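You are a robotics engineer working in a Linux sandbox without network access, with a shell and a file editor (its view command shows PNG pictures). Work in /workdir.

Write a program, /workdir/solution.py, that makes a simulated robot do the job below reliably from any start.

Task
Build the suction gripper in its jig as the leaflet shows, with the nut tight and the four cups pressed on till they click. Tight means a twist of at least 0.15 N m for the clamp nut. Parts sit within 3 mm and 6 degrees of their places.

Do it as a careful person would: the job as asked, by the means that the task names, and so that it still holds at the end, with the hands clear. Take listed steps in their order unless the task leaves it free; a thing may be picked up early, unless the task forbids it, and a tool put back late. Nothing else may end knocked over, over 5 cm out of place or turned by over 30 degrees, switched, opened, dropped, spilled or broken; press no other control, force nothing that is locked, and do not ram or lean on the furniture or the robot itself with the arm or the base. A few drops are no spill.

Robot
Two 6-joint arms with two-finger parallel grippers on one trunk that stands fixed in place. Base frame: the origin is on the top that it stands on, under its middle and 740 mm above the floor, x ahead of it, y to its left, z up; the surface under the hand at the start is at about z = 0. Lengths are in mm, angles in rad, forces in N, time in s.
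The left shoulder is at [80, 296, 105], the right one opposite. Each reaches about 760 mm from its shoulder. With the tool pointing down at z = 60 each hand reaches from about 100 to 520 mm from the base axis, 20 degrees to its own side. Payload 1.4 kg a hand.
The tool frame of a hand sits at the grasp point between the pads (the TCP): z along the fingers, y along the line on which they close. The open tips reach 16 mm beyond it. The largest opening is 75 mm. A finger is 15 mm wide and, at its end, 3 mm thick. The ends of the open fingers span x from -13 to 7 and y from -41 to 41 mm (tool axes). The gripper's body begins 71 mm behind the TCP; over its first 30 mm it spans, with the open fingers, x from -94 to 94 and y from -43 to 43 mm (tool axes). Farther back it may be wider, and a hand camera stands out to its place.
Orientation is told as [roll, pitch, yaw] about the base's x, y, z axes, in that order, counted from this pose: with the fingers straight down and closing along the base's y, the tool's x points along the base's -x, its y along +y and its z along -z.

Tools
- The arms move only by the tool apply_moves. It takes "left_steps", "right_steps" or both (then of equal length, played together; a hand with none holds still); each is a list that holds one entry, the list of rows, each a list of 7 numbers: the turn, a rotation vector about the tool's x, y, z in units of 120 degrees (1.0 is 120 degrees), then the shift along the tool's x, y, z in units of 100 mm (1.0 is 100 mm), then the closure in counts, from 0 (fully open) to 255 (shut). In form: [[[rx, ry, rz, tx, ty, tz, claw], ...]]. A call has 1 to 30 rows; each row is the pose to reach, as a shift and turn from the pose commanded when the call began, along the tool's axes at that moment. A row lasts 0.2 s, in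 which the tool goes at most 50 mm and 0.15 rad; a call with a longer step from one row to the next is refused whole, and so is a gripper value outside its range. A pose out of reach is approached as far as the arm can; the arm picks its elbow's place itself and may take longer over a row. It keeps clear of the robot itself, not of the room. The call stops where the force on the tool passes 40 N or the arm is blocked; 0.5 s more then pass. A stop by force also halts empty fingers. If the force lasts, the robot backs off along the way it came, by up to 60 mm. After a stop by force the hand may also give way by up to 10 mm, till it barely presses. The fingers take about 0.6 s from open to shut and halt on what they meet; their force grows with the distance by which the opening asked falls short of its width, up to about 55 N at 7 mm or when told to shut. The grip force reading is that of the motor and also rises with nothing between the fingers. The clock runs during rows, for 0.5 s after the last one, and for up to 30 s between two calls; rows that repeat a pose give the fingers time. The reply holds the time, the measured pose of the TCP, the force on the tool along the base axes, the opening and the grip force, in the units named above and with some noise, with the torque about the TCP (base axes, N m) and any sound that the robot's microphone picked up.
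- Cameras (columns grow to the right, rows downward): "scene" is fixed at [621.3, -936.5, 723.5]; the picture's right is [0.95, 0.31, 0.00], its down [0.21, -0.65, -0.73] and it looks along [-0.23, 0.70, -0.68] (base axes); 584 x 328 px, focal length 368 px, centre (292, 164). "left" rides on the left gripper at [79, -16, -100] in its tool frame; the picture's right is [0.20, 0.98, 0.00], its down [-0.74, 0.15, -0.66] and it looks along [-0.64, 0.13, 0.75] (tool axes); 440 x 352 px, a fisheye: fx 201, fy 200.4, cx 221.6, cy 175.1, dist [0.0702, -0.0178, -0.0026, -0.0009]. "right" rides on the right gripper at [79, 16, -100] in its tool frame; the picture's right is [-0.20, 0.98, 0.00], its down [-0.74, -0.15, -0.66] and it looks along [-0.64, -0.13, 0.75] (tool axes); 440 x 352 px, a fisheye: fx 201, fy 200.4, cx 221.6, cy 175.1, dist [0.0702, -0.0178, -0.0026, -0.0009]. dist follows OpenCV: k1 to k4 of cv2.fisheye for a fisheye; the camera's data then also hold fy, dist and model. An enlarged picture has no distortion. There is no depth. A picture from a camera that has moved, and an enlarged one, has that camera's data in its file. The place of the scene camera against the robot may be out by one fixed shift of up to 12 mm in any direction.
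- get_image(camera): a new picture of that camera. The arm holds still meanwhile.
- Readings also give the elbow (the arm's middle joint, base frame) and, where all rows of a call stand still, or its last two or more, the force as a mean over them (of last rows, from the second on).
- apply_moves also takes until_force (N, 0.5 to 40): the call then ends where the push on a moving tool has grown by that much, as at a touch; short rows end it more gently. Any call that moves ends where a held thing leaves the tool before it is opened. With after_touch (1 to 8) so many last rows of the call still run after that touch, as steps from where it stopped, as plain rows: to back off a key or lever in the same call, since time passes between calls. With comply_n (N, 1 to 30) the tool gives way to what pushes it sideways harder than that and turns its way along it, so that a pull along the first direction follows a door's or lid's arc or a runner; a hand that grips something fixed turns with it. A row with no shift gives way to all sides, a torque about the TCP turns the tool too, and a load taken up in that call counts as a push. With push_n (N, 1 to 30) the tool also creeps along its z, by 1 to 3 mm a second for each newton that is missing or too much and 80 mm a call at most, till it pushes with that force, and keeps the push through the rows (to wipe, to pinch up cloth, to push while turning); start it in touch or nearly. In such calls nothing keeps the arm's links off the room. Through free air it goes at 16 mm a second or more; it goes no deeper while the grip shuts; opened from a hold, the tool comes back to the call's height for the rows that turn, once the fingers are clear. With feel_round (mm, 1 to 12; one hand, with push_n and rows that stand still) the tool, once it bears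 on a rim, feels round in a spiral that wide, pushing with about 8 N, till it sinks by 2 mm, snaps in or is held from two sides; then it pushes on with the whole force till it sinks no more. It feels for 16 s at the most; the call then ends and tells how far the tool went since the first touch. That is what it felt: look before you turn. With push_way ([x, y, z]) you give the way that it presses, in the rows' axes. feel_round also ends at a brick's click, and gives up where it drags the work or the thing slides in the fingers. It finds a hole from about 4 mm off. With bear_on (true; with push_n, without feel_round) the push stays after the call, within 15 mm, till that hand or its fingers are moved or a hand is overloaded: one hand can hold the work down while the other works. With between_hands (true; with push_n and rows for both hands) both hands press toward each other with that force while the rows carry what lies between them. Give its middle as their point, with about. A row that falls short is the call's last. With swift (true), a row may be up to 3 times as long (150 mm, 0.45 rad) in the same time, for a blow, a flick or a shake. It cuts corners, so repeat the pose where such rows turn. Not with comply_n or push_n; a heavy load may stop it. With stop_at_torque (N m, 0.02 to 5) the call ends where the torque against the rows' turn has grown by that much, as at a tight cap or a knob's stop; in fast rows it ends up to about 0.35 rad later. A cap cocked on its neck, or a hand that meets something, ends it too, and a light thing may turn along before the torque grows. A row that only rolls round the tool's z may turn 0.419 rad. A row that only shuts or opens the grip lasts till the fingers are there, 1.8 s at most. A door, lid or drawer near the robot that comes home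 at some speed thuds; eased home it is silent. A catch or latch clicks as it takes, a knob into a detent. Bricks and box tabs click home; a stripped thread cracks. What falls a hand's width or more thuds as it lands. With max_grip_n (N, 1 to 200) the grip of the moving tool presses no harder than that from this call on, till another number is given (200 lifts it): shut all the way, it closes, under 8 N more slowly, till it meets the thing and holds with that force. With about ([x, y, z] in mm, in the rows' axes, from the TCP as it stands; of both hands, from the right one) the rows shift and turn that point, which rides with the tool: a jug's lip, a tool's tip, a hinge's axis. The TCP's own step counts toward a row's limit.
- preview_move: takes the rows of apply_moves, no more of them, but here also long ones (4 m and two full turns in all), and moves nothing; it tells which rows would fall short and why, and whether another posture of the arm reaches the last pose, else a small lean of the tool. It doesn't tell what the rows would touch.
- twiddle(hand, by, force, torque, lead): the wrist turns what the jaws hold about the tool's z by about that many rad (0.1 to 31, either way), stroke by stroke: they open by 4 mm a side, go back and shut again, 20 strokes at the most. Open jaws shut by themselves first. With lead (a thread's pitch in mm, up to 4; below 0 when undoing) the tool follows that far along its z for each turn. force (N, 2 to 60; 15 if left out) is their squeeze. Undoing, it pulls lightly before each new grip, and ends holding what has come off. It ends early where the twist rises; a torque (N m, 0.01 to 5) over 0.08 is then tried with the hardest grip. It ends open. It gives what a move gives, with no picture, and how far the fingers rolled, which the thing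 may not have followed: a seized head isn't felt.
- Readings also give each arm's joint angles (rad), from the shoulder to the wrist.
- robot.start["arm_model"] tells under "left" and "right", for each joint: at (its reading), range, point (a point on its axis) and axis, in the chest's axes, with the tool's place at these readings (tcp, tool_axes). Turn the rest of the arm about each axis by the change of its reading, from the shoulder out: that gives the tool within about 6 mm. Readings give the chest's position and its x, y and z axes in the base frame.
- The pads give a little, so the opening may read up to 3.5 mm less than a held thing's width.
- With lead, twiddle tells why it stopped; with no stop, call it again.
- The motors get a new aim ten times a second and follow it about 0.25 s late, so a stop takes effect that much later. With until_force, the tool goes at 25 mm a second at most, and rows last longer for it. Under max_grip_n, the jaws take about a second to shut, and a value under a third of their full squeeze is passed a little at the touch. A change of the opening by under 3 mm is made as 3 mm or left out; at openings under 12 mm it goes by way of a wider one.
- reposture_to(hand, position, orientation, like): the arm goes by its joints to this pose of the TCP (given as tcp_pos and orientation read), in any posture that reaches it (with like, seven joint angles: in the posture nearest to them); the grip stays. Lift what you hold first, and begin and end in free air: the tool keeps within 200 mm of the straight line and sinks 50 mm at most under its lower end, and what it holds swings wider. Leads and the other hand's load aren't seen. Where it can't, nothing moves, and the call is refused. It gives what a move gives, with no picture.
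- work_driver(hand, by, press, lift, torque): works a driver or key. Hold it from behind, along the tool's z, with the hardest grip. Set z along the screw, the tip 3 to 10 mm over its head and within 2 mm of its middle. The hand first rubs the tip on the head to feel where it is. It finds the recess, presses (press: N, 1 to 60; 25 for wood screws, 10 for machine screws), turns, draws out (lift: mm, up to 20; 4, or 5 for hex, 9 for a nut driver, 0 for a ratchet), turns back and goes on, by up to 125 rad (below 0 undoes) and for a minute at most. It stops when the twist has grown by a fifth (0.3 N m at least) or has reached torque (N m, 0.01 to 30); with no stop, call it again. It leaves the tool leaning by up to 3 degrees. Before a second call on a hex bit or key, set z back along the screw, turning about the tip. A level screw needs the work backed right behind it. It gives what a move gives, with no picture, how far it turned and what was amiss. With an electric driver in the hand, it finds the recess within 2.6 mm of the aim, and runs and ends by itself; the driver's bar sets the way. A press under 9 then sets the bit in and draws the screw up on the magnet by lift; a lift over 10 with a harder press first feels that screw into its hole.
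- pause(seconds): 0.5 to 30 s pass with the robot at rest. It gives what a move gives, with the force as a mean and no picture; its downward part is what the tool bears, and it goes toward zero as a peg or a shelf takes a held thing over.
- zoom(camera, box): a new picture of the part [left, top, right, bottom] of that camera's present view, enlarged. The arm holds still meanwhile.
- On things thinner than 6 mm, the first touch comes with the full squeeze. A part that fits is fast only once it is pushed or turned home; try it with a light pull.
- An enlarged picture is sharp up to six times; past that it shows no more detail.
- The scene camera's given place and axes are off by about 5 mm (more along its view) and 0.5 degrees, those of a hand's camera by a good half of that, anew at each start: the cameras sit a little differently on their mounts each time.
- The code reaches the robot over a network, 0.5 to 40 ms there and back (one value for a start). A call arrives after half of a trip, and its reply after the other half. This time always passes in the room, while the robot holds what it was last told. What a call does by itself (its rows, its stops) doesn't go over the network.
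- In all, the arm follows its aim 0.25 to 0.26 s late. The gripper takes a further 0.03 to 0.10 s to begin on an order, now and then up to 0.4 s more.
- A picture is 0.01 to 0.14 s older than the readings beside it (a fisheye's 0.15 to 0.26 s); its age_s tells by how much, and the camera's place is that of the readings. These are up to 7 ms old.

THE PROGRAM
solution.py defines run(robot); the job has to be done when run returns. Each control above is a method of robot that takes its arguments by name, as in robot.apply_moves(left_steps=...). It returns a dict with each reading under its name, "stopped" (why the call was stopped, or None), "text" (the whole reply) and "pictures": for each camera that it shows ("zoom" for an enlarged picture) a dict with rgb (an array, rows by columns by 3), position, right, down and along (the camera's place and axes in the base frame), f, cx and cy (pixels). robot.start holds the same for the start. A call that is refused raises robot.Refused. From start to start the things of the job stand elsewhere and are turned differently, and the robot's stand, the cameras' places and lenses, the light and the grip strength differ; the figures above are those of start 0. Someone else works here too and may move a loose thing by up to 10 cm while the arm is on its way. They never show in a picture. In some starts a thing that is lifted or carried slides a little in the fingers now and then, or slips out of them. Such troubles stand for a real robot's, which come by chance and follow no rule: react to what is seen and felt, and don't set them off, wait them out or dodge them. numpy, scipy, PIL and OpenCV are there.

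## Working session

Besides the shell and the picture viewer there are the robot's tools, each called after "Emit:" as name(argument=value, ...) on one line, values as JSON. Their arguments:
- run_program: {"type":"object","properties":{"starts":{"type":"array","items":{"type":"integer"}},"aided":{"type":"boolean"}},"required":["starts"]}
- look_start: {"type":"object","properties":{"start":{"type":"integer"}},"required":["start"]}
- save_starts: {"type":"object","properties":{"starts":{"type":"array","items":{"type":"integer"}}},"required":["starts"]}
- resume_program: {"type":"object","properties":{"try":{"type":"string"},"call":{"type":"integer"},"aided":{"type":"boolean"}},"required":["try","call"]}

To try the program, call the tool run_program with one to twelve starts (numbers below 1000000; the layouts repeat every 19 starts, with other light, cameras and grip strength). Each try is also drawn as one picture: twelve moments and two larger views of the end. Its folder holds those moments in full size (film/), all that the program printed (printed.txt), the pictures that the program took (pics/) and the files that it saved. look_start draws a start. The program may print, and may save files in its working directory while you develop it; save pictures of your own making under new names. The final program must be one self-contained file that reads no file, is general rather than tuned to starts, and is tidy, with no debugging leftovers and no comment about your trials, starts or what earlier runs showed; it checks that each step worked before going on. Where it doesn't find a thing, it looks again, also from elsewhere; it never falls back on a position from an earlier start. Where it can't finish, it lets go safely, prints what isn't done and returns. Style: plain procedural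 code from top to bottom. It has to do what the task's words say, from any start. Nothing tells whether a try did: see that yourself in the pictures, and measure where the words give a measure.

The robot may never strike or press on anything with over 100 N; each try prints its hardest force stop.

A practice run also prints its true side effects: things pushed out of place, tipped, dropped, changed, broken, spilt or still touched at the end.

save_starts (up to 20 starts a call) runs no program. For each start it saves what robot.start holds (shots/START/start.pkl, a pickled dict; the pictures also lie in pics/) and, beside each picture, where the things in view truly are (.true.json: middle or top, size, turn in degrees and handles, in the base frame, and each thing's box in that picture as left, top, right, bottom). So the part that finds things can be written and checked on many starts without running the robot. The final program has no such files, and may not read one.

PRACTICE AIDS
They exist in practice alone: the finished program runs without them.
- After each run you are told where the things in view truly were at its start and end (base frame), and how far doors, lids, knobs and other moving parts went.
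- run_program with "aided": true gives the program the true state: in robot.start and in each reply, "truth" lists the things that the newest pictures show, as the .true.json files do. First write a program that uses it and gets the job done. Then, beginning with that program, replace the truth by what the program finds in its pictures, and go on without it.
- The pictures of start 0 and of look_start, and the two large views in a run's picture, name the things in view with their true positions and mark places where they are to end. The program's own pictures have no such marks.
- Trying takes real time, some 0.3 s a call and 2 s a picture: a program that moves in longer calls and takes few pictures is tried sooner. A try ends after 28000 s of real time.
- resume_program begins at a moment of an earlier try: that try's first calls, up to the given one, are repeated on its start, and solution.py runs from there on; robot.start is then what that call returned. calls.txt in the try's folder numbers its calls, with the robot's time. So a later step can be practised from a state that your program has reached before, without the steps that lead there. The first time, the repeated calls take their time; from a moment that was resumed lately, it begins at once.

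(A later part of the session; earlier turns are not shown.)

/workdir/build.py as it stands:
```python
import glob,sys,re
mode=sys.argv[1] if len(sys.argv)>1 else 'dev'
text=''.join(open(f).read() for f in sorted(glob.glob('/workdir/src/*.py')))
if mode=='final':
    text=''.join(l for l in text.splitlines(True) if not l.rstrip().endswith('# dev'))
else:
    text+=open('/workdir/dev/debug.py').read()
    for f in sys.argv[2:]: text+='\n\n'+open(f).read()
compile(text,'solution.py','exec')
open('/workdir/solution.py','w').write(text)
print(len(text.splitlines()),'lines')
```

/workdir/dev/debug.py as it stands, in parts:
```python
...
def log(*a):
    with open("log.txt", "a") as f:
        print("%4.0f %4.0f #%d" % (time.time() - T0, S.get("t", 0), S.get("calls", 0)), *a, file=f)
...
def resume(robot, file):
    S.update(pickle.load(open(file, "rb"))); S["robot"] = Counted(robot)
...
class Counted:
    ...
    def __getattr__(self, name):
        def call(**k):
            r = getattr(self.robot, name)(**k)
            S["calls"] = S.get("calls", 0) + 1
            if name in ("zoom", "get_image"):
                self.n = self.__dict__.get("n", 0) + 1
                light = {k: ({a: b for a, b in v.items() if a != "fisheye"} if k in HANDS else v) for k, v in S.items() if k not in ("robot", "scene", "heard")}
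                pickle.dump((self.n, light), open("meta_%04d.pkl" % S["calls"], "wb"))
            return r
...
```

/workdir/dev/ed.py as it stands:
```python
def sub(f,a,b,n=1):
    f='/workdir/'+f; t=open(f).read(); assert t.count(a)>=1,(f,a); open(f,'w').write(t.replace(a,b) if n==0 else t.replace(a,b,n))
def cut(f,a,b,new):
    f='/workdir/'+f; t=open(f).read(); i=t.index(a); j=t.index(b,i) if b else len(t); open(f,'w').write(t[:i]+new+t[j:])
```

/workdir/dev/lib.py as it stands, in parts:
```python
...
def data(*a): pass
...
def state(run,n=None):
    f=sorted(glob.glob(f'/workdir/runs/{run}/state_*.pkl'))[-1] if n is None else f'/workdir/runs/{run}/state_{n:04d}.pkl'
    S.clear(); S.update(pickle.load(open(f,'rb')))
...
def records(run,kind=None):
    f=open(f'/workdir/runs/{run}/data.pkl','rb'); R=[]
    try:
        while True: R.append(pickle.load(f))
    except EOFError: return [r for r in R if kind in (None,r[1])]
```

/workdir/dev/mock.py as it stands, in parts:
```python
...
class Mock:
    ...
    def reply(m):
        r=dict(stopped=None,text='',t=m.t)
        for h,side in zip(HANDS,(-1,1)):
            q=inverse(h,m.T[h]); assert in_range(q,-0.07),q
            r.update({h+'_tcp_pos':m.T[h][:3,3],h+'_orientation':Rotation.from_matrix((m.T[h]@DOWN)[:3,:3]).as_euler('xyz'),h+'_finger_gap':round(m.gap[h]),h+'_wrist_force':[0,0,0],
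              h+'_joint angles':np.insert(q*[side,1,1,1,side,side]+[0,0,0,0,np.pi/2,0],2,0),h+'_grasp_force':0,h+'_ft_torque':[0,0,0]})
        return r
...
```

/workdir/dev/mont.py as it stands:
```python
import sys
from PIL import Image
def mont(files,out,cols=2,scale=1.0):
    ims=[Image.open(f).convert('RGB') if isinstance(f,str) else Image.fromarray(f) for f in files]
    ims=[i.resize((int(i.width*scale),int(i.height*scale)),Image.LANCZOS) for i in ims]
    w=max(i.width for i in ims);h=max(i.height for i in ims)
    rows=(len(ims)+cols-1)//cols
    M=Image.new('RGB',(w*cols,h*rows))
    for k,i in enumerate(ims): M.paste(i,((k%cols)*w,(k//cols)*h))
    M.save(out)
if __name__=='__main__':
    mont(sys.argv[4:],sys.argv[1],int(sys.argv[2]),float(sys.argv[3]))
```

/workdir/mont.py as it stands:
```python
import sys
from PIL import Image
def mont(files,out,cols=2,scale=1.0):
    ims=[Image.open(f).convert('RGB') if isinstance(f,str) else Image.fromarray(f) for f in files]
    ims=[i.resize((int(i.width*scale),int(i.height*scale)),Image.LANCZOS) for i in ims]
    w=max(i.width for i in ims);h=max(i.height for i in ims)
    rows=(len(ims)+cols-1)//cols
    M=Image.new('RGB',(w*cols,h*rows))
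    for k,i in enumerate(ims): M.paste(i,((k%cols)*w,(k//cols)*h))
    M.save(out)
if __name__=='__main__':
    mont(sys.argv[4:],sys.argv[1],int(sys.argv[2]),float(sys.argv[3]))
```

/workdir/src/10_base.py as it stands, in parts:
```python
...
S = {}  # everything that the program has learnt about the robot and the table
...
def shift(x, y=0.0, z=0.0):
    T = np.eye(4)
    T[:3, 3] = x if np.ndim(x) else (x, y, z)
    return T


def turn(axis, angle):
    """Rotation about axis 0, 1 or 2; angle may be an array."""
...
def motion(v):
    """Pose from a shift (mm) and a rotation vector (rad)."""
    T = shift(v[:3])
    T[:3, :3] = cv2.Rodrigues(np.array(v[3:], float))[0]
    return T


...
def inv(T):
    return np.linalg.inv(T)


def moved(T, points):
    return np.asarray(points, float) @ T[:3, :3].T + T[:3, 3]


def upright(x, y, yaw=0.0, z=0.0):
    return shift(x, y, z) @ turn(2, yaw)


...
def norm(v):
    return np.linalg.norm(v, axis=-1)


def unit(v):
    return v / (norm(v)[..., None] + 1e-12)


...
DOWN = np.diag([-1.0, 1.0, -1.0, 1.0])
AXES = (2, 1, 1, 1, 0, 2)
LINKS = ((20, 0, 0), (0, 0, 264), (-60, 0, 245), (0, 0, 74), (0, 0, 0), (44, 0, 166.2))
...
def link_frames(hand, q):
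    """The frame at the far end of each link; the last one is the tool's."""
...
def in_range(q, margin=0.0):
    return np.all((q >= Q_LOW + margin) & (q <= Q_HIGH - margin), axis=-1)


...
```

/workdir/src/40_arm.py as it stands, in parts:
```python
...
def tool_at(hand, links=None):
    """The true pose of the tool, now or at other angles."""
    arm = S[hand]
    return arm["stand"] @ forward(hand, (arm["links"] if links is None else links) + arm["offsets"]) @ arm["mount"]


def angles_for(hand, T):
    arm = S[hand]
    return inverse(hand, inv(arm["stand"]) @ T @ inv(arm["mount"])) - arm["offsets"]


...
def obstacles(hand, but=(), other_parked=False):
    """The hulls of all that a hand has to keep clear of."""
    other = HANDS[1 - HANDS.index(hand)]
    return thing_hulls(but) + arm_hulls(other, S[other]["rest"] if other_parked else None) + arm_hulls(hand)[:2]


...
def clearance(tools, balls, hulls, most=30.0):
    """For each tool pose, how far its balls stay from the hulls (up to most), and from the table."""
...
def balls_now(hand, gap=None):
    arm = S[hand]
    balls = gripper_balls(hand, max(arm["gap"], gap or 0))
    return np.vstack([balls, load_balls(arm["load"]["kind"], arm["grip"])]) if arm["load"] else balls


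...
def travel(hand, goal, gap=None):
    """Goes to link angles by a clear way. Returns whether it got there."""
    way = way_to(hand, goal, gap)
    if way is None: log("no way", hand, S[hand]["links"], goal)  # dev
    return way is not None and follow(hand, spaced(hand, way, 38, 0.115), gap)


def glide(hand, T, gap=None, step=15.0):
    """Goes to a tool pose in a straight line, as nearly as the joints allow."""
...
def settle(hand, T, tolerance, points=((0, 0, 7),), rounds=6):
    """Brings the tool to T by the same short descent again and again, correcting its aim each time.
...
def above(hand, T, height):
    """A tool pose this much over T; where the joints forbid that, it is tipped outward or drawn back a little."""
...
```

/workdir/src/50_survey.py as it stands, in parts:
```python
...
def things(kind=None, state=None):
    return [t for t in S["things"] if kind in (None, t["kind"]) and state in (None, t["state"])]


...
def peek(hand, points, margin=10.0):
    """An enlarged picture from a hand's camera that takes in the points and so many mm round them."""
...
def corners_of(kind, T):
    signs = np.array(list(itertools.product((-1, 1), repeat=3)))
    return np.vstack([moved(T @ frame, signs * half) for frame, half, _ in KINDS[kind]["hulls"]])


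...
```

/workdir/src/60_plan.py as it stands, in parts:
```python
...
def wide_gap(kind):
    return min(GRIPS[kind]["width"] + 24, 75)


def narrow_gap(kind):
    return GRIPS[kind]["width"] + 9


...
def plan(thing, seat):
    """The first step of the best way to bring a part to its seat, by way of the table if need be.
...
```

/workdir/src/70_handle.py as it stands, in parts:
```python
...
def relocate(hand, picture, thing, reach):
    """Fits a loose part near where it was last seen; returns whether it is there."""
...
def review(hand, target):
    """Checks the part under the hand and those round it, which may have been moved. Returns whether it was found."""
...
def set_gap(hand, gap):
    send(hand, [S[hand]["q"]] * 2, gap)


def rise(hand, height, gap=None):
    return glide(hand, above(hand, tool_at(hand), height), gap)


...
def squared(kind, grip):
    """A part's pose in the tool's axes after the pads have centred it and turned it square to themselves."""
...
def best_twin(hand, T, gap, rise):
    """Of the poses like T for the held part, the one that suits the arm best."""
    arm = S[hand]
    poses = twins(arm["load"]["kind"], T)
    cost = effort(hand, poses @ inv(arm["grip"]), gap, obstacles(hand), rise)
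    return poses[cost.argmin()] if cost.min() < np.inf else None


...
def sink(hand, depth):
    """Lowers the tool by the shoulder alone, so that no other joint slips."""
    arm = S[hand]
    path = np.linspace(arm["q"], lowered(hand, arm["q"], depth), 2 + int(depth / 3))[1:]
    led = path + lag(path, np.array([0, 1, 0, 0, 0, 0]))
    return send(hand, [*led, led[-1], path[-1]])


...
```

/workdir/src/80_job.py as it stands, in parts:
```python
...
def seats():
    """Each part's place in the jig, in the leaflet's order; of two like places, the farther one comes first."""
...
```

View /tmp/a.png

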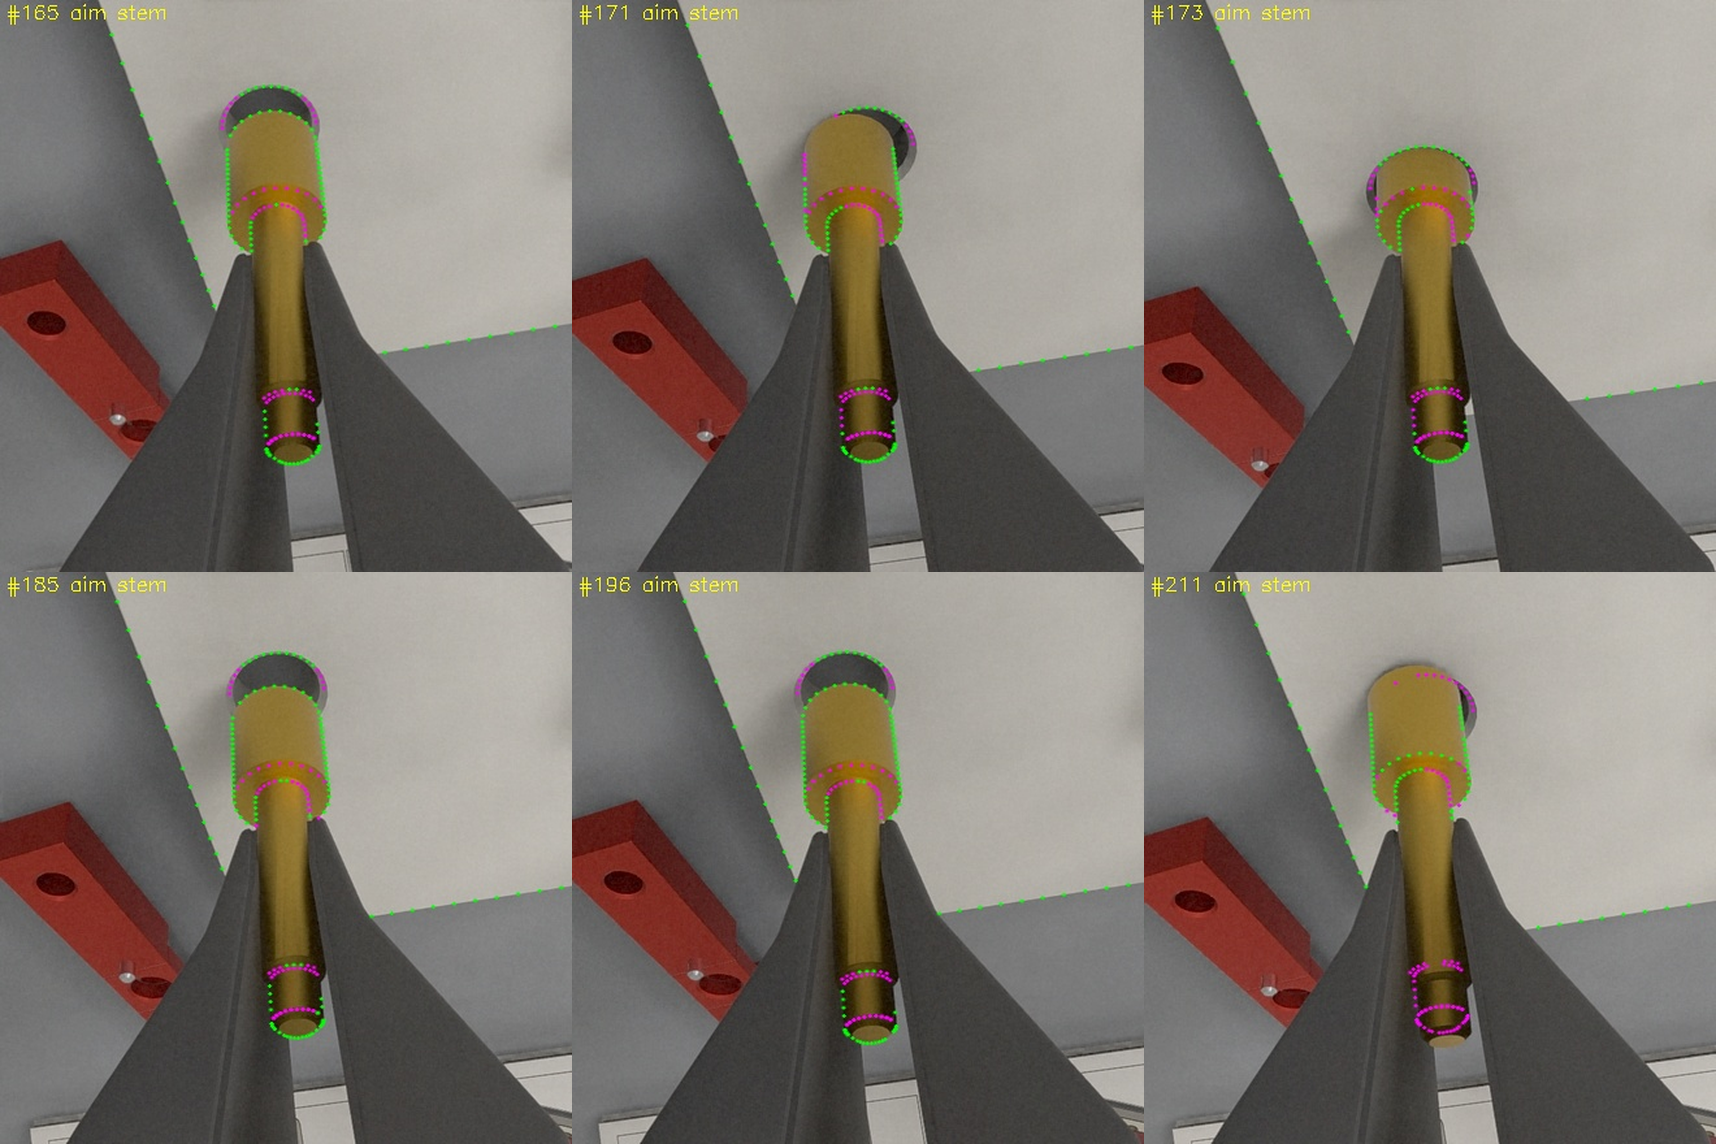

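```bash
cd /workdir; cat > /tmp/e1.py <<'EOF'
exec(open('/workdir/dev/ed.py').read())
sub('src/40_arm.py','''    S["heard"] += " ".join(line for line in reply["text"].splitlines() if not re.match(r"(left_|right_|chest )[\\w ]+:|t:", line))
''','''    S["heard"] += " ".join(line for line in reply["text"].splitlines() if not re.match(r"(left|right)(_| joints)|chest |t:", line))
''')
sub('dev/debug.py','''            S["calls"] = S.get("calls", 0) + 1
''','''            S["calls"] = S.get("calls", 0) + 1
            if r.get("truth"): S["truth"] = r["truth"]
''')
EOF
python3 /tmp/e1.py
cat > dev/t_b.py <<'EOF'
def compare(hand, thing, name):
    arm = S[hand]
    T = tool_at(hand) @ arm["grip"] if arm["load"] else thing["pose"]
    peek(hand, corners_of("stem", T), 20)
    m = moved(T, [0, 0, 35.5])
    t = min(S["truth"], key=lambda t: norm(np.array(t.get("middle", [0, 0, 0])) - m))
    log(name, "believed", m, "true - believed", np.array(t["middle"]) - m, t if name == "first" else "")
def run(robot):
    resume(robot, "/workdir/runs/016_start3/state_0151.pkl")
    hand = "right"; arm = S[hand]; arm["bias"] = np.zeros(6)
    kind, seat = seats()[3]; entry = 12
    thing = min(things("stem", "loose"), key=lambda t: norm(t["pose"][:2, 3] - [217, 140]))
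    hand, grasp, place = plan(thing, seat)
    T = thing["pose"] @ grasp
    travel(hand, angles_for(hand, above(hand, T, 108 - T[2, 3])), wide_gap(kind))
    review(hand, thing); relocate(hand, peek(hand, corners_of(kind, thing["pose"]), 8), thing, 21)
    compare(hand, thing, "first")
    T = thing["pose"] @ grasp
    glide(hand, above(hand, T, 108 - T[2, 3])); glide(hand, above(hand, T, 15)); settle(hand, T, 1.2)
    keep = thing["pose"]
    relocate(hand, peek(hand, corners_of(kind, thing["pose"]), 8), thing, 21); thing["pose"] = keep
    set_gap(hand, 0)
    arm.update(load=thing, grip=squared(kind, inv(tool_at(hand)) @ thing["pose"])); thing["state"] = "held"
    compare(hand, thing, "closed")
    for h in (5, 10, 25, 40):
        rise(hand, h); compare(hand, thing, "up %d" % h)
    seat = best_twin(hand, seat, narrow_gap(kind), entry + 12)
    travel(hand, angles_for(hand, above(hand, shift(0, 0, entry) @ seat @ inv(arm["grip"]), 30)))
    compare(hand, thing, "over")
    glide(hand, shift(0, 0, entry + 9) @ seat @ inv(arm["grip"]), step=6)
    compare(hand, thing, "near")
    settle(hand, shift(12, 0, entry + 2) @ seat @ inv(arm["grip"]), 1)
    compare(hand, thing, "hover")
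    for k in range(3):
        sink(hand, 3); compare(hand, thing, "sunk"); log(arm["force"])
    log("jig", S["jig"]["pose"][:3, 3], [t for t in S["truth"] if "jig" in str(t)])
EOF
python3 build.py dev dev/t_b.py
```

```text
1661 lines
```

Emit:
resume_program(try="016_start3", call=151, aided=true)

```text
start 3: the program crashed; ended at 262 s after 4 calls; force stops 0; side effects: none; picture: runs/020_start3/film.png
truly, at the start (base frame, mm): long arm middle [467.0, -12.0, 8.0], turned -90.0 degrees; short arm middle [429.0, -361.0, 11.0], turned 98.0 degrees; vacuum ejector middle [202.0, -389.0, 11.0], turned 91.0 degrees; cup stem middle [442.0, -152.0, 36.0], turned -58.0 degrees; coil spring middle [514.0, 93.0, 12.0], turned -136.0 degrees; cup stem middle [302.0, -33.0, 36.0], turned 92.0 degrees; coil spring middle [266.0, 237.0, 12.0], turned 175.0 degrees; cup stem middle [282.0, 164.0, 36.0], turned 130.0 degrees; coil spring middle [358.0, 291.0, 12.0], turned -63.0 degrees; cup stem middle [218.0, 142.0, 36.0], turned -159.0 degrees; coil spring middle [380.0, -24.0, 12.0], turned -49.0 degrees; clamp nut middle [357.0, -465.0, 9.0], turned -100.0 degrees; suction cup middle [372.0, -534.0, 16.0], turned 8.0 degrees; suction cup middle [114.0, -510.0, 16.0], turned 74.0 degrees; suction cup middle [273.0, -621.0, 16.0], turned -56.0 degrees; suction cup middle [160.0, -312.0, 16.0], turned -15.0 degrees
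truly, at the end (base frame, mm): square hub middle [315.0, -200.0, 45.0], turned 0.0 degrees; long arm middle [467.0, -12.0, 8.0], turned -90.0 degrees; short arm middle [429.0, -361.0, 11.0], turned 98.0 degrees; vacuum ejector middle [202.0, -389.0, 11.0], turned 91.0 degrees; cup stem middle [315.0, -105.0, 46.0], turned -44.0 degrees; coil spring middle [514.0, 93.0, 12.0], turned -136.0 degrees; cup stem middle [375.0, -200.0, 46.0], turned 61.0 degrees; coil spring middle [266.0, 237.0, 12.0], turned 175.0 degrees; cup stem middle [282.0, 164.0, 36.0], turned 130.0 degrees; coil spring middle [358.0, 291.0, 12.0], turned -63.0 degrees; cup stem middle [218.0, 142.0, 36.0], turned -159.0 degrees; coil spring middle [380.0, -24.0, 12.0], turned -49.0 degrees; clamp nut middle [357.0, -465.0, 9.0], turned -100.0 degrees; suction cup middle [372.0, -534.0, 16.0], turned 8.0 degrees; suction cup middle [114.0, -510.0, 16.0], turned 74.0 degrees; suction cup middle [273.0, -621.0, 16.0], turned -56.0 degrees
Traceback (most recent call last):
  File "solution.py", line 1642, in run
    compare(hand, thing, "first")
    ~~~~~~~^^^^^^^^^^^^^^^^^^^^^^
  File "solution.py", line 1632, in compare
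    log(name, "believed", m, "true - believed", np.array(t["middle"]) - m, t if name == "first" else "")
                                                         ~^^^^^^^^^^
KeyError: 'middle'
```

```bash
cd /workdir; cut -c1-330 $(ls -d runs/* | tail -1)/log.txt
```

```text
 129  252 #151 plan stem [216.7  140.02] right cost 0.6 tilt 12 to None
 132  256 #153    relocate stem 0.91 0.94 [ 1.01 -3.79 -0.37] 0.0 190
 132  256 #153    relocate stem 0.87 0.94 [ 1.54 -3.7  -0.21] 0.0 190
 136  256 #153    relocate spring 0.35 0.68 [1.02 1.34 0.93] 0.394 190
 139  256 #154    relocate stem 0.92 0.77 [-0.97 -0.45  0.53] 0.0 875
```

```bash
cd /workdir; f=$(ls shots/3/pics/*scene*.true.json | head -1); head -c 900 $f; ls shots/3/pics
```

```text
{"time_s": 0.0, "things": [{"name": "long arm", "centre": [467.0, -12.0, 8.0], "size": [220.0, 24.0, 16.0], "yaw": -90.0, "tilt": 0, "foot_top_z": [0.0, 16.0], "box": [301, 139, 354, 169]}, {"name": "short arm", "centre": [429.0, -361.0, 11.0], "size": [24.0, 150.0, 22.0], "yaw": 98.0, "tilt": 0, "foot_top_z": [0.0, 22.0], "box": [378, 191, 431, 221]}, {"name": "vacuum ejector", "centre": [202.0, -389.0, 11.0], "size": [67.0, 48.0, 22.0], "yaw": 91.0, "tilt": 0, "foot_top_z": [0.0, 22.0], "box": [312, 227, 342, 251]}, {"name": "cup stem", "centre": [442.0, -152.0, 36.0], "size": [18.0, 18.0, 71.0], "yaw": -58.0, "tilt": 0, "foot_top_z": [0.0, 71.0], "box": [346, 148, 354, 176]}, {"name": "coil spring", "centre": [514.0, 93.0, 12.0], "size": [16.0, 16.0, 24.0], "yaw": -136.0, "tilt": 0, "foot_top_z": [0.0, 24.0], "box": [316, 135, 321, 144]}, {"name": "cup stem", "centre": [302.0, -33.0, 000_left.json
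000_left.png
000_left.true.json
000_right.json
000_right.png
000_right.true.json
000_scene.json
000_scene.png
000_scene.true.json
```

```bash
cd /workdir; sed -i 's/t.get("middle", \[0, 0, 0\])/t.get("centre", [0, 0, 0])/; s/np.array(t\["middle"\]) - m, t if name == "first" else ""/np.array(t["centre"]) - m, t["foot_top_z"], t["tilt"], "tcp", tool_at(hand)[:3, 3]/' dev/t_b.py; python3 build.py dev dev/t_b.py
```

```text
1661 lines
```

Emit:
resume_program(try="016_start3", call=151, aided=true)

```text
start 3: the program ran to its end; ended at 285 s after 31 calls; force stops 0; side effects: sg stem3 is still touched; picture: runs/021_start3/film.png
truly, at the start (base frame, mm): long arm middle [467.0, -12.0, 8.0], turned -90.0 degrees; short arm middle [429.0, -361.0, 11.0], turned 98.0 degrees; vacuum ejector middle [202.0, -389.0, 11.0], turned 91.0 degrees; cup stem middle [442.0, -152.0, 36.0], turned -58.0 degrees; coil spring middle [514.0, 93.0, 12.0], turned -136.0 degrees; cup stem middle [302.0, -33.0, 36.0], turned 92.0 degrees; coil spring middle [266.0, 237.0, 12.0], turned 175.0 degrees; cup stem middle [282.0, 164.0, 36.0], turned 130.0 degrees; coil spring middle [358.0, 291.0, 12.0], turned -63.0 degrees; cup stem middle [218.0, 142.0, 36.0], turned -159.0 degrees; coil spring middle [380.0, -24.0, 12.0], turned -49.0 degrees; clamp nut middle [357.0, -465.0, 9.0], turned -100.0 degrees; suction cup middle [372.0, -534.0, 16.0], turned 8.0 degrees; suction cup middle [114.0, -510.0, 16.0], turned 74.0 degrees; suction cup middle [273.0, -621.0, 16.0], turned -56.0 degrees; suction cup middle [160.0, -312.0, 16.0], turned -15.0 degrees
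truly, at the end (base frame, mm): square hub middle [315.0, -200.0, 45.0], turned 0.0 degrees; long arm middle [467.0, -12.0, 8.0], turned -90.0 degrees; short arm middle [429.0, -361.0, 11.0], turned 98.0 degrees; vacuum ejector middle [202.0, -389.0, 11.0], turned 91.0 degrees; cup stem middle [315.0, -105.0, 46.0], turned -44.0 degrees; coil spring middle [514.0, 93.0, 12.0], turned -136.0 degrees; cup stem middle [375.0, -200.0, 46.0], turned 61.0 degrees; cup stem middle [323.0, -295.0, 59.0], turned 142.0 degrees; coil spring middle [380.0, -24.0, 12.0], turned -49.0 degrees; clamp nut middle [357.0, -465.0, 9.0], turned -100.0 degrees; suction cup middle [372.0, -534.0, 16.0], turned 8.0 degrees; suction cup middle [114.0, -510.0, 16.0], turned 74.0 degrees; suction cup middle [273.0, -621.0, 16.0], turned -56.0 degrees; suction cup middle [160.0, -312.0, 16.0], turned -15.0 degrees; assembly jig middle [315.0, -200.0, 12.0], turned -90.0 degrees; leaflet middle [642.0, -253.0, 133.0], turned -88.0 degrees
```

```bash
cd /workdir; cut -c1-330 $(ls -d runs/* | tail -1)/log.txt
```

```text
   0  252 #151 plan stem [216.7  140.02] right cost 0.6 tilt 12 to None
   2  255 #153    relocate stem 0.89 0.94 [ 0.96 -3.92 -0.33] 0.0 190
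   2  255 #153    relocate stem 0.86 0.91 [ 1.42 -3.79 -0.17] 0.0 190
   3  255 #153    relocate spring 0.35 0.76 [0.93 1.22 0.58] 0.287 190
   5  255 #154    relocate stem 0.91 0.75 [-0.67 -0.46  0.65] 0.0 872
   6  255 #155 first believed [217.01 135.63  35.82] true - believed [0.99 6.37 0.18] [0.0, 71.0] 0 tcp [212.41 142.73 107.55]
   9  265 #159    settle [2.1, 0.9] [ 16.    30.    16.   -21.94  50.    25.  ] [ 1.63 -4.12  1.45 -6.39  4.4   2.7 ]
  10  265 #160    relocate stem 0.91 0.52 [-3.41  0.81 -0.24] 0.0 723
  11  266 #162 closed believed [217.16 135.54  35.82] true - believed [3.84 4.46 0.18] [1.0, 72.0] 0 tcp [216.11 133.61  50.67]
  12  267 #164 up 5 believed [217.43 136.12  39.78] true - believed [3.57 4.88 0.22] [5.0, 76.0] 0 tcp [216.36 134.15  54.63]
  14  268 #166 up 10 believed [218.11 137.79  50.47] true - believed [3.89 4.21 0.53] [15.0, 87.0] 1 tcp [216.99 135.7   65.3 ]
  15  270 #168 up 25 believed [219.37 141.09  76.87] true - believed [3.63 4.91 0.13] [41.0, 113.0] 2 tcp [218.18 138.81  91.66]
  17  271 #170 up 40 believed [219.09 140.92 114.28] true - believed [ 3.91  5.08 -0.28] [77.0, 151.0] 7 tcp [217.45 137.47 128.79]
  21  276 #172 over believed [ 303.2  -303.04   87.75] true - believed [ 5.8  10.04  3.25] [55.0, 127.0] 1 tcp [ 301.38 -303.02  102.65]
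  23  278 #174 near believed [ 304.95 -304.53   66.81] true - believed [ 6.05 10.53  3.19] [34.0, 106.0] 0 tcp [ 302.86 -304.49   81.67]
  24  281 #175    settle [0.4] [ 16.    30.    16.   -23.41  32.13  25.  ] [-0.51  1.5  -2.56 -2.03  2.76  2.94]
  25  281 #176 hover believed [ 318.03 -304.53   61.03] true - believed [5.97 9.53 2.97] [29.0, 100.0] 1 tcp [ 315.73 -304.5    75.87]
  26  282 #178 sunk believed [ 317.39 -304.55   55.92] true - believed [5.61 9.55 3.08] [23.0, 95.0] 0 tcp [ 315.38 -304.51   70.8 ]
  26  282 #178 [-0.7 -0.7 -1.4]
  28  284 #180 sunk believed [ 317.6  -304.52   55.4 ] true - believed [5.4  9.52 3.6 ] [23.0, 94.0] 0 tcp [ 315.62 -304.48   70.28]
  28  284 #180 [-2.5 -0.1  1.4]
  30  285 #182 sunk believed [ 317.68 -304.49   55.4 ] true - believed [5.32 9.49 3.6 ] [23.0, 94.0] 0 tcp [ 315.7  -304.45   70.28]
  30  285 #182 [-3.5 -1.1  0.7]
  30  285 #182 jig [ 306.71 -209.86    0.  ] []
```

```bash
cd /workdir; cat > dev/t_b.py <<'EOF'
def run(robot):
    resume(robot, "/workdir/runs/016_start3/state_0162.pkl")
    hand = "right"; arm = S[hand]; arm["bias"] = np.zeros(6)
    rng = np.random.default_rng(1); n = 0
    poses = []
    while len(poses) < 60:
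        r = rng.uniform(190, 620); tilt = rng.uniform(max(0, (r - 430) / 260), 0.85)
        T = upright(*arm["base"][:2], rng.uniform(-1.3, 1.3)) @ shift(r, 0, rng.choice([55, 55, 100, 150, 200])) @ turn(2, rng.normal(0, 0.5)) @ turn(1, -tilt) @ DOWN
        q = angles_for(hand, T)
        if not in_range(q) or q[2] < 0.6: continue
        room, lowest = clearance(T[None], balls_now(hand), obstacles(hand))
        if room[0] > 15 and lowest[0] > 8: poses.append(q)
    while poses:
        q = poses.pop(np.argmin(norm(np.array(poses) - arm["links"])))
        if not travel(hand, q): continue
        T = tool_at(hand) @ arm["grip"]
        peek(hand, corners_of("stem", T), 20)
        m = moved(T, [0, 0, 35.5])
        t = min(S["truth"], key=lambda t: norm(np.array(t.get("centre", [0, 0, 0])) - m))
        data("mark", arm["q"], arm["slack"], t, m)
        log(np.array(t["centre"]) - m, m, arm["gap"])
EOF
python3 build.py dev dev/t_b.py
```

```text
1646 lines
```

Emit:
resume_program(try="016_start3", call=162, aided=true)

```text
start 3: the program ran to its end; ended at 422 s after 120 calls; force stops 0; side effects: sg stem3 is still touched; picture: runs/022_start3/film.png
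truly, at the start (base frame, mm): long arm middle [467.0, -12.0, 8.0], turned -90.0 degrees; short arm middle [429.0, -361.0, 11.0], turned 98.0 degrees; vacuum ejector middle [202.0, -389.0, 11.0], turned 91.0 degrees; cup stem middle [442.0, -152.0, 36.0], turned -58.0 degrees; coil spring middle [514.0, 93.0, 12.0], turned -136.0 degrees; cup stem middle [302.0, -33.0, 36.0], turned 92.0 degrees; coil spring middle [266.0, 237.0, 12.0], turned 175.0 degrees; cup stem middle [282.0, 164.0, 36.0], turned 130.0 degrees; coil spring middle [358.0, 291.0, 12.0], turned -63.0 degrees; cup stem middle [218.0, 142.0, 36.0], turned -159.0 degrees; coil spring middle [380.0, -24.0, 12.0], turned -49.0 degrees; clamp nut middle [357.0, -465.0, 9.0], turned -100.0 degrees; suction cup middle [372.0, -534.0, 16.0], turned 8.0 degrees; suction cup middle [114.0, -510.0, 16.0], turned 74.0 degrees; suction cup middle [273.0, -621.0, 16.0], turned -56.0 degrees; suction cup middle [160.0, -312.0, 16.0], turned -15.0 degrees
truly, at the end (base frame, mm): square hub middle [315.0, -200.0, 45.0], turned 0.0 degrees; long arm middle [467.0, -12.0, 8.0], turned -90.0 degrees; short arm middle [429.0, -361.0, 11.0], turned 98.0 degrees; vacuum ejector middle [202.0, -389.0, 11.0], turned 91.0 degrees; cup stem middle [375.0, -200.0, 46.0], turned 61.0 degrees; coil spring middle [266.0, 237.0, 12.0], turned 175.0 degrees; cup stem middle [282.0, 164.0, 36.0], turned 130.0 degrees; cup stem middle [259.0, -831.0, 80.0], turned 87.0 degrees; clamp nut middle [357.0, -465.0, 9.0], turned -100.0 degrees; suction cup middle [372.0, -534.0, 16.0], turned 8.0 degrees; suction cup middle [114.0, -510.0, 16.0], turned 74.0 degrees; suction cup middle [273.0, -621.0, 16.0], turned -56.0 degrees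; suction cup middle [160.0, -312.0, 16.0], turned -15.0 degrees; tennis ball middle [484.0, -580.0, 37.0], turned 90.0 degrees; green dish middle [484.0, -580.0, 12.0], turned -90.0 degrees
```

```bash
cd /workdir; cut -c1-130 $(ls -d runs/* | tail -1)/log.txt | awk 'NR%3==0'
```

```text
   9  276 #168 [4.87 6.28 2.89] [228.13 -79.28 134.11] 8.8
  15  283 #174 [3.55 6.5  1.41] [ 201.45 -113.5    85.59] 8.8
  21  289 #180 [4.64 5.99 0.36] [ 215.36 -159.99  136.64] 8.8
  29  297 #186 [ 7.26 11.84  2.16] [ 287.74 -402.84   83.84] 8.8
  34  303 #192 [ 9.35 13.96  0.1 ] [ 291.65 -591.96   35.9 ] 8.8
  43  312 #198 [ 2.71 11.75  0.76] [ 490.29 -147.75   84.24] 8.8
  49  319 #204 [4.77 9.79 0.77] [ 431.23 -389.79  190.23] 8.8
  54  324 #210 [ 7.04 11.78 -0.94] [ 314.96 -631.78  184.94] 8.8
  60  330 #216 [4.95 9.1  0.79] [ 277.05 -331.1   140.21] 8.8
  66  335 #222 [ 7.13 11.46  0.62] [ 436.87 -436.46   84.38] 8.8
  74  344 #228 [11.86 16.38 -2.94] [ 408.14 -782.38   36.94] 8.8
  80  350 #234 [ 9.66 15.51 -1.15] [ 437.34 -654.51   85.15] 8.8
  86  356 #240 [12.72 17.75 -2.33] [ 449.28 -738.75   82.33] 8.8
  94  364 #246 [ 5.2  15.23 -0.21] [ 559.8  -390.23  183.21] 8.8
 101  372 #252 [ 2.48 10.83  2.2 ] [ 322.52 -102.83  133.8 ] 8.8
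 108  380 #258 [ 0.34  6.48 -3.19] [381.66 198.52  37.19] 8.8
 118  392 #264 [ 6.67  2.86 -3.91] [299.33 263.14  37.91] 8.8
 126  401 #270 [5.41 4.19 0.23] [285.59   7.81 137.77] 8.8
 136  411 #276 [ 5.23 12.97 -0.42] [ 317.77 -369.97  142.42] 8.8
 145  422 #282 [11.08 14.42 -3.2 ] [ 247.92 -845.42   83.2 ] 8.8
```

```bash
cd /workdir; cat > /tmp/f1.py <<'EOF'
exec(open('/workdir/dev/lib.py').read())
state('016_start3',162); hand='right'; arm=S[hand]
R=records('022_start3','mark')
q=np.array([r[2] for r in R]); sl=np.array([r[3] for r in R]); P=np.array([r[4]['centre'] for r in R]); M=np.array([r[5] for r in R])
print(len(q), 'cal', arm['errors'][:6]*1e3, arm['errors'][6:12], arm['errors'][12:])
print([r[4]['tilt'] for r in R][:20])
p0=moved(arm['mount']@arm['grip'],[0,0,35.5])
def torques(q):
    F=link_frames(hand,q); base=shift(arm['base'])
    pts=[F[1][:,:3,3]*.5+F[0][:,:3,3]*.5, F[1][:,:3,3]*.45+F[2][:,:3,3]*.55, F[3][:,:3,3], (F[5]@shift(-40,0,-100))[:,:3,3]]
    ms=[1.4,1.0,0.8,0.7]; out=np.zeros((len(q),6)); first=[1,2,3,5]
    for j in range(1,6):
        ax=F[j][:,:3,AXES[j]]; o=F[j-1][:,:3,3]
        for p,m,k in zip(pts,ms,first):
            if k>=j: out[:,j]+=np.sum(np.cross(p-o,[0,0,-9.81e-3*m])*ax,1)
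    return out
tau=torques(q); print('tau range',tau.min(0),tau.max(0))
def model(x,terms):
    d=dict(zip(terms,np.split(x,np.cumsum([N[t] for t in terms])[:-1]))); g=lambda k: d.get(k,np.zeros(N[k]))
    a=q+sl*(1+g('play'))+g('off')+tau*g('flex')*1e-3+(q-q.mean(0))*g('gain')*1e-3+np.tanh(tau/0.05)*g('grav')*1e-3
    T=shift(arm['base'])@motion(g('stand'))@shift(-arm['base'])
    T=T@shift(arm['base']); 
    for j in range(6): T=T@turn(AXES[j],a[:,j])@shift(*(np.array(LINKS[j])*(1+g('len')[j]*1e-3)))
    return (T@np.r_[p0+g('pt'),1])[:,:3]
N=dict(off=6,play=6,flex=6,gain=6,grav=6,stand=6,pt=3,len=6)
SD=dict(off=.06,play=.7,flex=8,gain=20,grav=5,stand=[20,20,6,.008,.008,.02],pt=5,len=10)
for terms in (['off','stand','pt'],['off','stand','pt','play'],['off','stand','pt','play','flex'],['off','stand','pt','play','gain'],['off','stand','pt','play','len'],['off','stand','pt','play','flex','grav'],['off','stand','pt','play','flex','gain','len','grav']):
    sd=np.concatenate([np.ones(N[t])*SD[t] for t in terms])
    f=lambda x: np.r_[((model(x,terms)-P)/0.4).ravel(),x/sd]
    s=least_squares(f,np.zeros(len(sd)),x_scale=sd,loss='soft_l1',f_scale=2); e=model(s.x,terms)-P
    print(terms,'rms',e.std(0),'med',np.median(np.abs(e),0)*1.48,'cost',round(s.cost))
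    cov=np.linalg.inv(s.jac.T@s.jac); i=0
    for t in terms:
        if t not in('stand','pt'): print('    ',t,s.x[i:i+N[t]]*(1e3 if t=='off' else 1),'+-',np.sqrt(np.diag(cov))[i:i+N[t]]*(1e3 if t=='off' else 1))
        i+=N[t]
EOF
python3 /tmp/f1.py
```

```text
60 cal [ -4.61   5.21  -5.96 -48.91  16.78  44.13] [-0.1  -0.02 -0.23  0.2  -0.22  0.11] [-22.52  -8.62  -1.54   0.    -0.01  -0.    -2.36   2.73  -4.09   0.01  -0.     0.  ]
[2, 10, 7, 14, 2, 13, 28, 34, 27, 25, 2, 6, 13, 11, 19, 19, 18, 27, 27, 23]
tau range [ 0.    0.87  5.05  0.   -0.21 -0.  ] [ 0.   13.21  6.1   1.04  0.22  0.  ]
['off', 'stand', 'pt'] rms [1.   1.19 0.57] med [0.9  1.   0.46] cost 308
     off [  4.64  15.16  -9.91 -39.17  15.77   9.62] +- [18.98  0.66  1.38  1.55  1.38 52.9 ]
['off', 'stand', 'pt', 'play'] rms [0.58 0.71 0.57] med [0.5  0.8  0.49] cost 164
     off [  2.58  14.95  -8.92 -39.12  12.23   9.41] +- [18.98  0.7   1.38  1.54  1.28 52.87]
     play [-1.13 -0.48 -0.34 -0.42 -0.54 -0.65] +- [0.06 0.36 0.24 0.22 0.21 0.76]
['off', 'stand', 'pt', 'play', 'flex'] rms [0.6  0.72 0.46] med [0.53 0.82 0.33] cost 154
     off [  2.66   6.5   -0.19 -44.48  12.7    9.56] +- [18.98  2.43  4.99  2.2   1.27 52.79]
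     play [-1.14 -0.34 -0.41 -0.41 -0.54 -0.66] +- [0.06 0.34 0.23 0.23 0.21 0.76]
     flex [-0.    0.48 -0.84  1.51 -2.76  0.01] +- [8.   0.13 0.92 2.32 7.51 8.  ]
['off', 'stand', 'pt', 'play', 'gain'] rms [0.56 0.73 0.41] med [0.47 0.74 0.33] cost 146
     off [  2.83   9.07  -0.96 -47.01  13.01   9.47] +- [18.98  1.81  2.55  4.48  1.33 52.82]
     play [-1.13 -0.61 -0.54 -0.34 -0.48 -0.67] +- [0.07 0.36 0.23 0.22 0.21 0.77]
     gain [ 0.91  2.97 -1.56  2.41  4.56  2.87] +- [0.52 0.89 0.8  3.58 5.96 9.54]
['off', 'stand', 'pt', 'play', 'len'] rms [0.58 0.71 0.47] med [0.45 0.79 0.36] cost 153
     off [  2.68  15.83  -9.91 -42.77  12.73   9.55] +- [18.98  0.72  1.4   1.91  1.27 52.82]
     play [-1.14 -0.88 -0.5  -0.37 -0.54 -0.59] +- [0.06 0.37 0.24 0.22 0.21 0.74]
     len [ 0.03 -0.12 -4.24 -2.41 -0.   -1.6 ] +- [ 9.21  0.57  0.97  6.01 10.    9.57]
['off', 'stand', 'pt', 'play', 'flex', 'grav'] rms [0.62 0.68 0.46] med [0.52 0.64 0.34] cost 149
     off [  2.72   5.67   1.91 -46.    12.94   9.79] +- [18.98  5.55  7.12  2.46  1.27 52.88]
     play [-1.15 -0.37 -0.42 -0.45 -0.52 -0.48] +- [0.06 0.34 0.23 0.22 0.21 0.72]
     flex [-0.    0.52 -1.15  4.3  -5.23 -0.01] +- [8.   0.13 0.94 2.8  7.9  8.  ]
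     grav [-0.    0.04  0.01  2.39  3.56  0.01] +- [5.   4.98 4.98 1.37 1.31 5.  ]
['off', 'stand', 'pt', 'play', 'flex', 'gain', 'len', 'grav'] rms [0.57 0.66 0.4 ] med [0.51 0.59 0.3 ] cost 137
     off [  2.93   8.42   0.88 -56.36  13.44   9.82] +- [18.98  8.51 12.32  7.71  1.38 52.9 ]
     play [-1.15 -0.64 -0.55 -0.36 -0.44 -0.41] +- [0.07 0.37 0.24 0.22 0.21 0.71]
     flex [ 0.    0.25 -0.13  8.03 -1.6   0.  ] +- [8.   0.78 1.38 5.17 7.94 8.  ]
     gain [0.94 4.81 2.89 9.49 4.42 2.28] +- [0.57 5.38 2.76 6.54 9.45 9.58]
     len [ 2.39 -4.03 -2.65 -1.65  0.   -1.26] +- [ 9.94  2.23  3.11  9.79 10.    9.56]
     grav [-0.    0.06  0.    2.67  4.13 -0.02] +- [5.   4.98 4.98 1.39 1.41 5.  ]
```

```bash
cd /workdir; cat >> /tmp/f1.py <<'EOF'
print()
terms=['off','stand','pt','play','flex']
sd=np.concatenate([np.ones(N[t])*SD[t] for t in terms])
s=least_squares(lambda x: np.r_[((model(x,terms)-P)/0.4).ravel(),x/sd],np.zeros(len(sd)),x_scale=sd,loss='soft_l1',f_scale=2)
print('stand',s.x[6:12]*[1,1,1,1e3,1e3,1e3],'pt',s.x[12:15])
x=s.x.copy(); x[15]=-1
e=P-model(x,terms); rel=M[:,:2]-arm['base'][:2]; r=norm(rel); u=unit(rel)
tan=(u[:,0]*e[:,1]-u[:,1]*e[:,0]); rad=np.sum(u*e[:,:2],1); dq=np.r_[0,np.diff(q[:,0])]
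print('radial sd',rad.std())
for k in np.argsort(dq): print('%.3f r%d tan %.1f (%.1f mrad) q0 %.2f'%(dq[k],r[k],tan[k],tan[k]/r[k]*1e3,q[k,0]),end=' | ' if k%2 else '\n')
EOF
python3 /tmp/f1.py | tail -42
```

```text
     flex [-0.    0.52 -1.15  4.3  -5.23 -0.01] +- [8.   0.13 0.94 2.8  7.9  8.  ]
     grav [-0.    0.04  0.01  2.39  3.56  0.01] +- [5.   4.98 4.98 1.37 1.31 5.  ]
['off', 'stand', 'pt', 'play', 'flex', 'gain', 'len', 'grav'] rms [0.57 0.66 0.4 ] med [0.51 0.59 0.3 ] cost 137
     off [  2.93   8.42   0.88 -56.36  13.44   9.82] +- [18.98  8.51 12.32  7.71  1.38 52.9 ]
     play [-1.15 -0.64 -0.55 -0.36 -0.44 -0.41] +- [0.07 0.37 0.24 0.22 0.21 0.71]
     flex [ 0.    0.25 -0.13  8.03 -1.6   0.  ] +- [8.   0.78 1.38 5.17 7.94 8.  ]
     gain [0.94 4.81 2.89 9.49 4.42 2.28] +- [0.57 5.38 2.76 6.54 9.45 9.58]
     len [ 2.39 -4.03 -2.65 -1.65  0.   -1.26] +- [ 9.94  2.23  3.11  9.79 10.    9.56]
     grav [-0.    0.06  0.    2.67  4.13 -0.02] +- [5.   4.98 4.98 1.39 1.41 5.  ]

stand [-12.62  -1.23  -2.1    2.73 -11.85   0.31] pt [ 2.5   1.53 -3.51]
radial sd 0.5251374451412456
-1.205 r359 tan 1.5 (4.2 mrad) q0 -0.07 | -0.831 r242 tan 0.3 (1.3 mrad) q0 -0.86 | -0.765 r249 tan 0.1 (0.3 mrad) q0 -0.33 | -0.572 r212 tan 0.2 (1.0 mrad) q0 0.18 | -0.498 r313 tan -0.4 (-1.3 mrad) q0 0.73
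-0.420 r615 tan -1.0 (-1.7 mrad) q0 0.59
-0.308 r285 tan -0.3 (-1.1 mrad) q0 -0.93 | -0.304 r316 tan 0.3 (0.9 mrad) q0 -0.76
-0.296 r381 tan -0.9 (-2.4 mrad) q0 -0.24
-0.295 r230 tan 0.9 (4.0 mrad) q0 -0.63
-0.280 r414 tan -0.6 (-1.4 mrad) q0 -0.52 | -0.279 r576 tan 0.6 (1.1 mrad) q0 -1.23 | -0.243 r414 tan -1.2 (-2.9 mrad) q0 -0.76
-0.212 r535 tan -0.9 (-1.6 mrad) q0 -0.97 | -0.210 r234 tan 0.3 (1.4 mrad) q0 0.97 | -0.204 r418 tan -0.4 (-0.9 mrad) q0 -0.96 | -0.190 r467 tan -0.7 (-1.5 mrad) q0 0.06 | -0.188 r266 tan 0.6 (2.2 mrad) q0 -0.40 | -0.180 r209 tan -0.2 (-1.0 mrad) q0 0.75
-0.174 r611 tan -1.0 (-1.6 mrad) q0 1.06
-0.125 r367 tan 0.9 (2.3 mrad) q0 -0.52
-0.108 r273 tan -0.2 (-0.7 mrad) q0 -0.24 | -0.085 r266 tan 1.0 (3.7 mrad) q0 -0.95
-0.081 r466 tan -0.1 (-0.3 mrad) q0 0.25
-0.080 r430 tan -0.3 (-0.7 mrad) q0 -0.84 | -0.076 r269 tan 0.3 (1.0 mrad) q0 0.89
-0.061 r277 tan 0.7 (2.5 mrad) q0 0.88
-0.053 r486 tan 0.3 (0.6 mrad) q0 -0.76
-0.002 r381 tan 0.8 (2.1 mrad) q0 0.73 | 0.000 r423 tan -1.1 (-2.5 mrad) q0 0.70
0.001 r408 tan -0.5 (-1.3 mrad) q0 -0.13
0.015 r525 tan -0.5 (-1.0 mrad) q0 -0.91 | 0.037 r267 tan -0.2 (-0.8 mrad) q0 -0.03
0.038 r234 tan -1.1 (-4.6 mrad) q0 0.93 | 0.053 r594 tan 0.3 (0.6 mrad) q0 -0.92
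0.063 r517 tan -0.1 (-0.3 mrad) q0 -0.71 | 0.067 r400 tan 0.8 (2.0 mrad) q0 -0.46 | 0.074 r327 tan -0.3 (-0.8 mrad) q0 -0.69 | 0.079 r593 tan 0.2 (0.4 mrad) q0 1.01 | 0.094 r372 tan -0.8 (-2.2 mrad) q0 -0.84
0.096 r507 tan 0.8 (1.6 mrad) q0 -0.13 | 0.113 r233 tan -0.5 (-2.3 mrad) q0 1.18
0.134 r549 tan -1.2 (-2.1 mrad) q0 -0.77
0.139 r586 tan 0.3 (0.5 mrad) q0 -0.70
0.154 r497 tan 0.3 (0.5 mrad) q0 0.78 | 0.158 r507 tan -0.2 (-0.4 mrad) q0 0.93
0.168 r312 tan -0.0 (-0.0 mrad) q0 1.23 | 0.174 r549 tan 0.7 (1.2 mrad) q0 -0.53 | 0.184 r349 tan 0.8 (2.2 mrad) q0 1.07 | 0.201 r305 tan -0.4 (-1.4 mrad) q0 -0.76
0.238 r356 tan -0.8 (-2.2 mrad) q0 -0.01
0.240 r401 tan 0.5 (1.2 mrad) q0 0.94 | 0.256 r207 tan -0.5 (-2.4 mrad) q0 0.43
0.300 r491 tan 2.3 (4.8 mrad) q0 -0.23
0.335 r456 tan 1.4 (3.0 mrad) q0 0.33 | 0.408 r305 tan 0.4 (1.2 mrad) q0 1.13
0.478 r219 tan -0.4 (-1.8 mrad) q0 -0.21
0.597 r350 tan 1.4 (4.0 mrad) q0 -0.24 | 0.640 r604 tan 2.2 (3.6 mrad) q0 1.23 | 0.864 r328 tan 0.8 (2.6 mrad) q0 0.62
```

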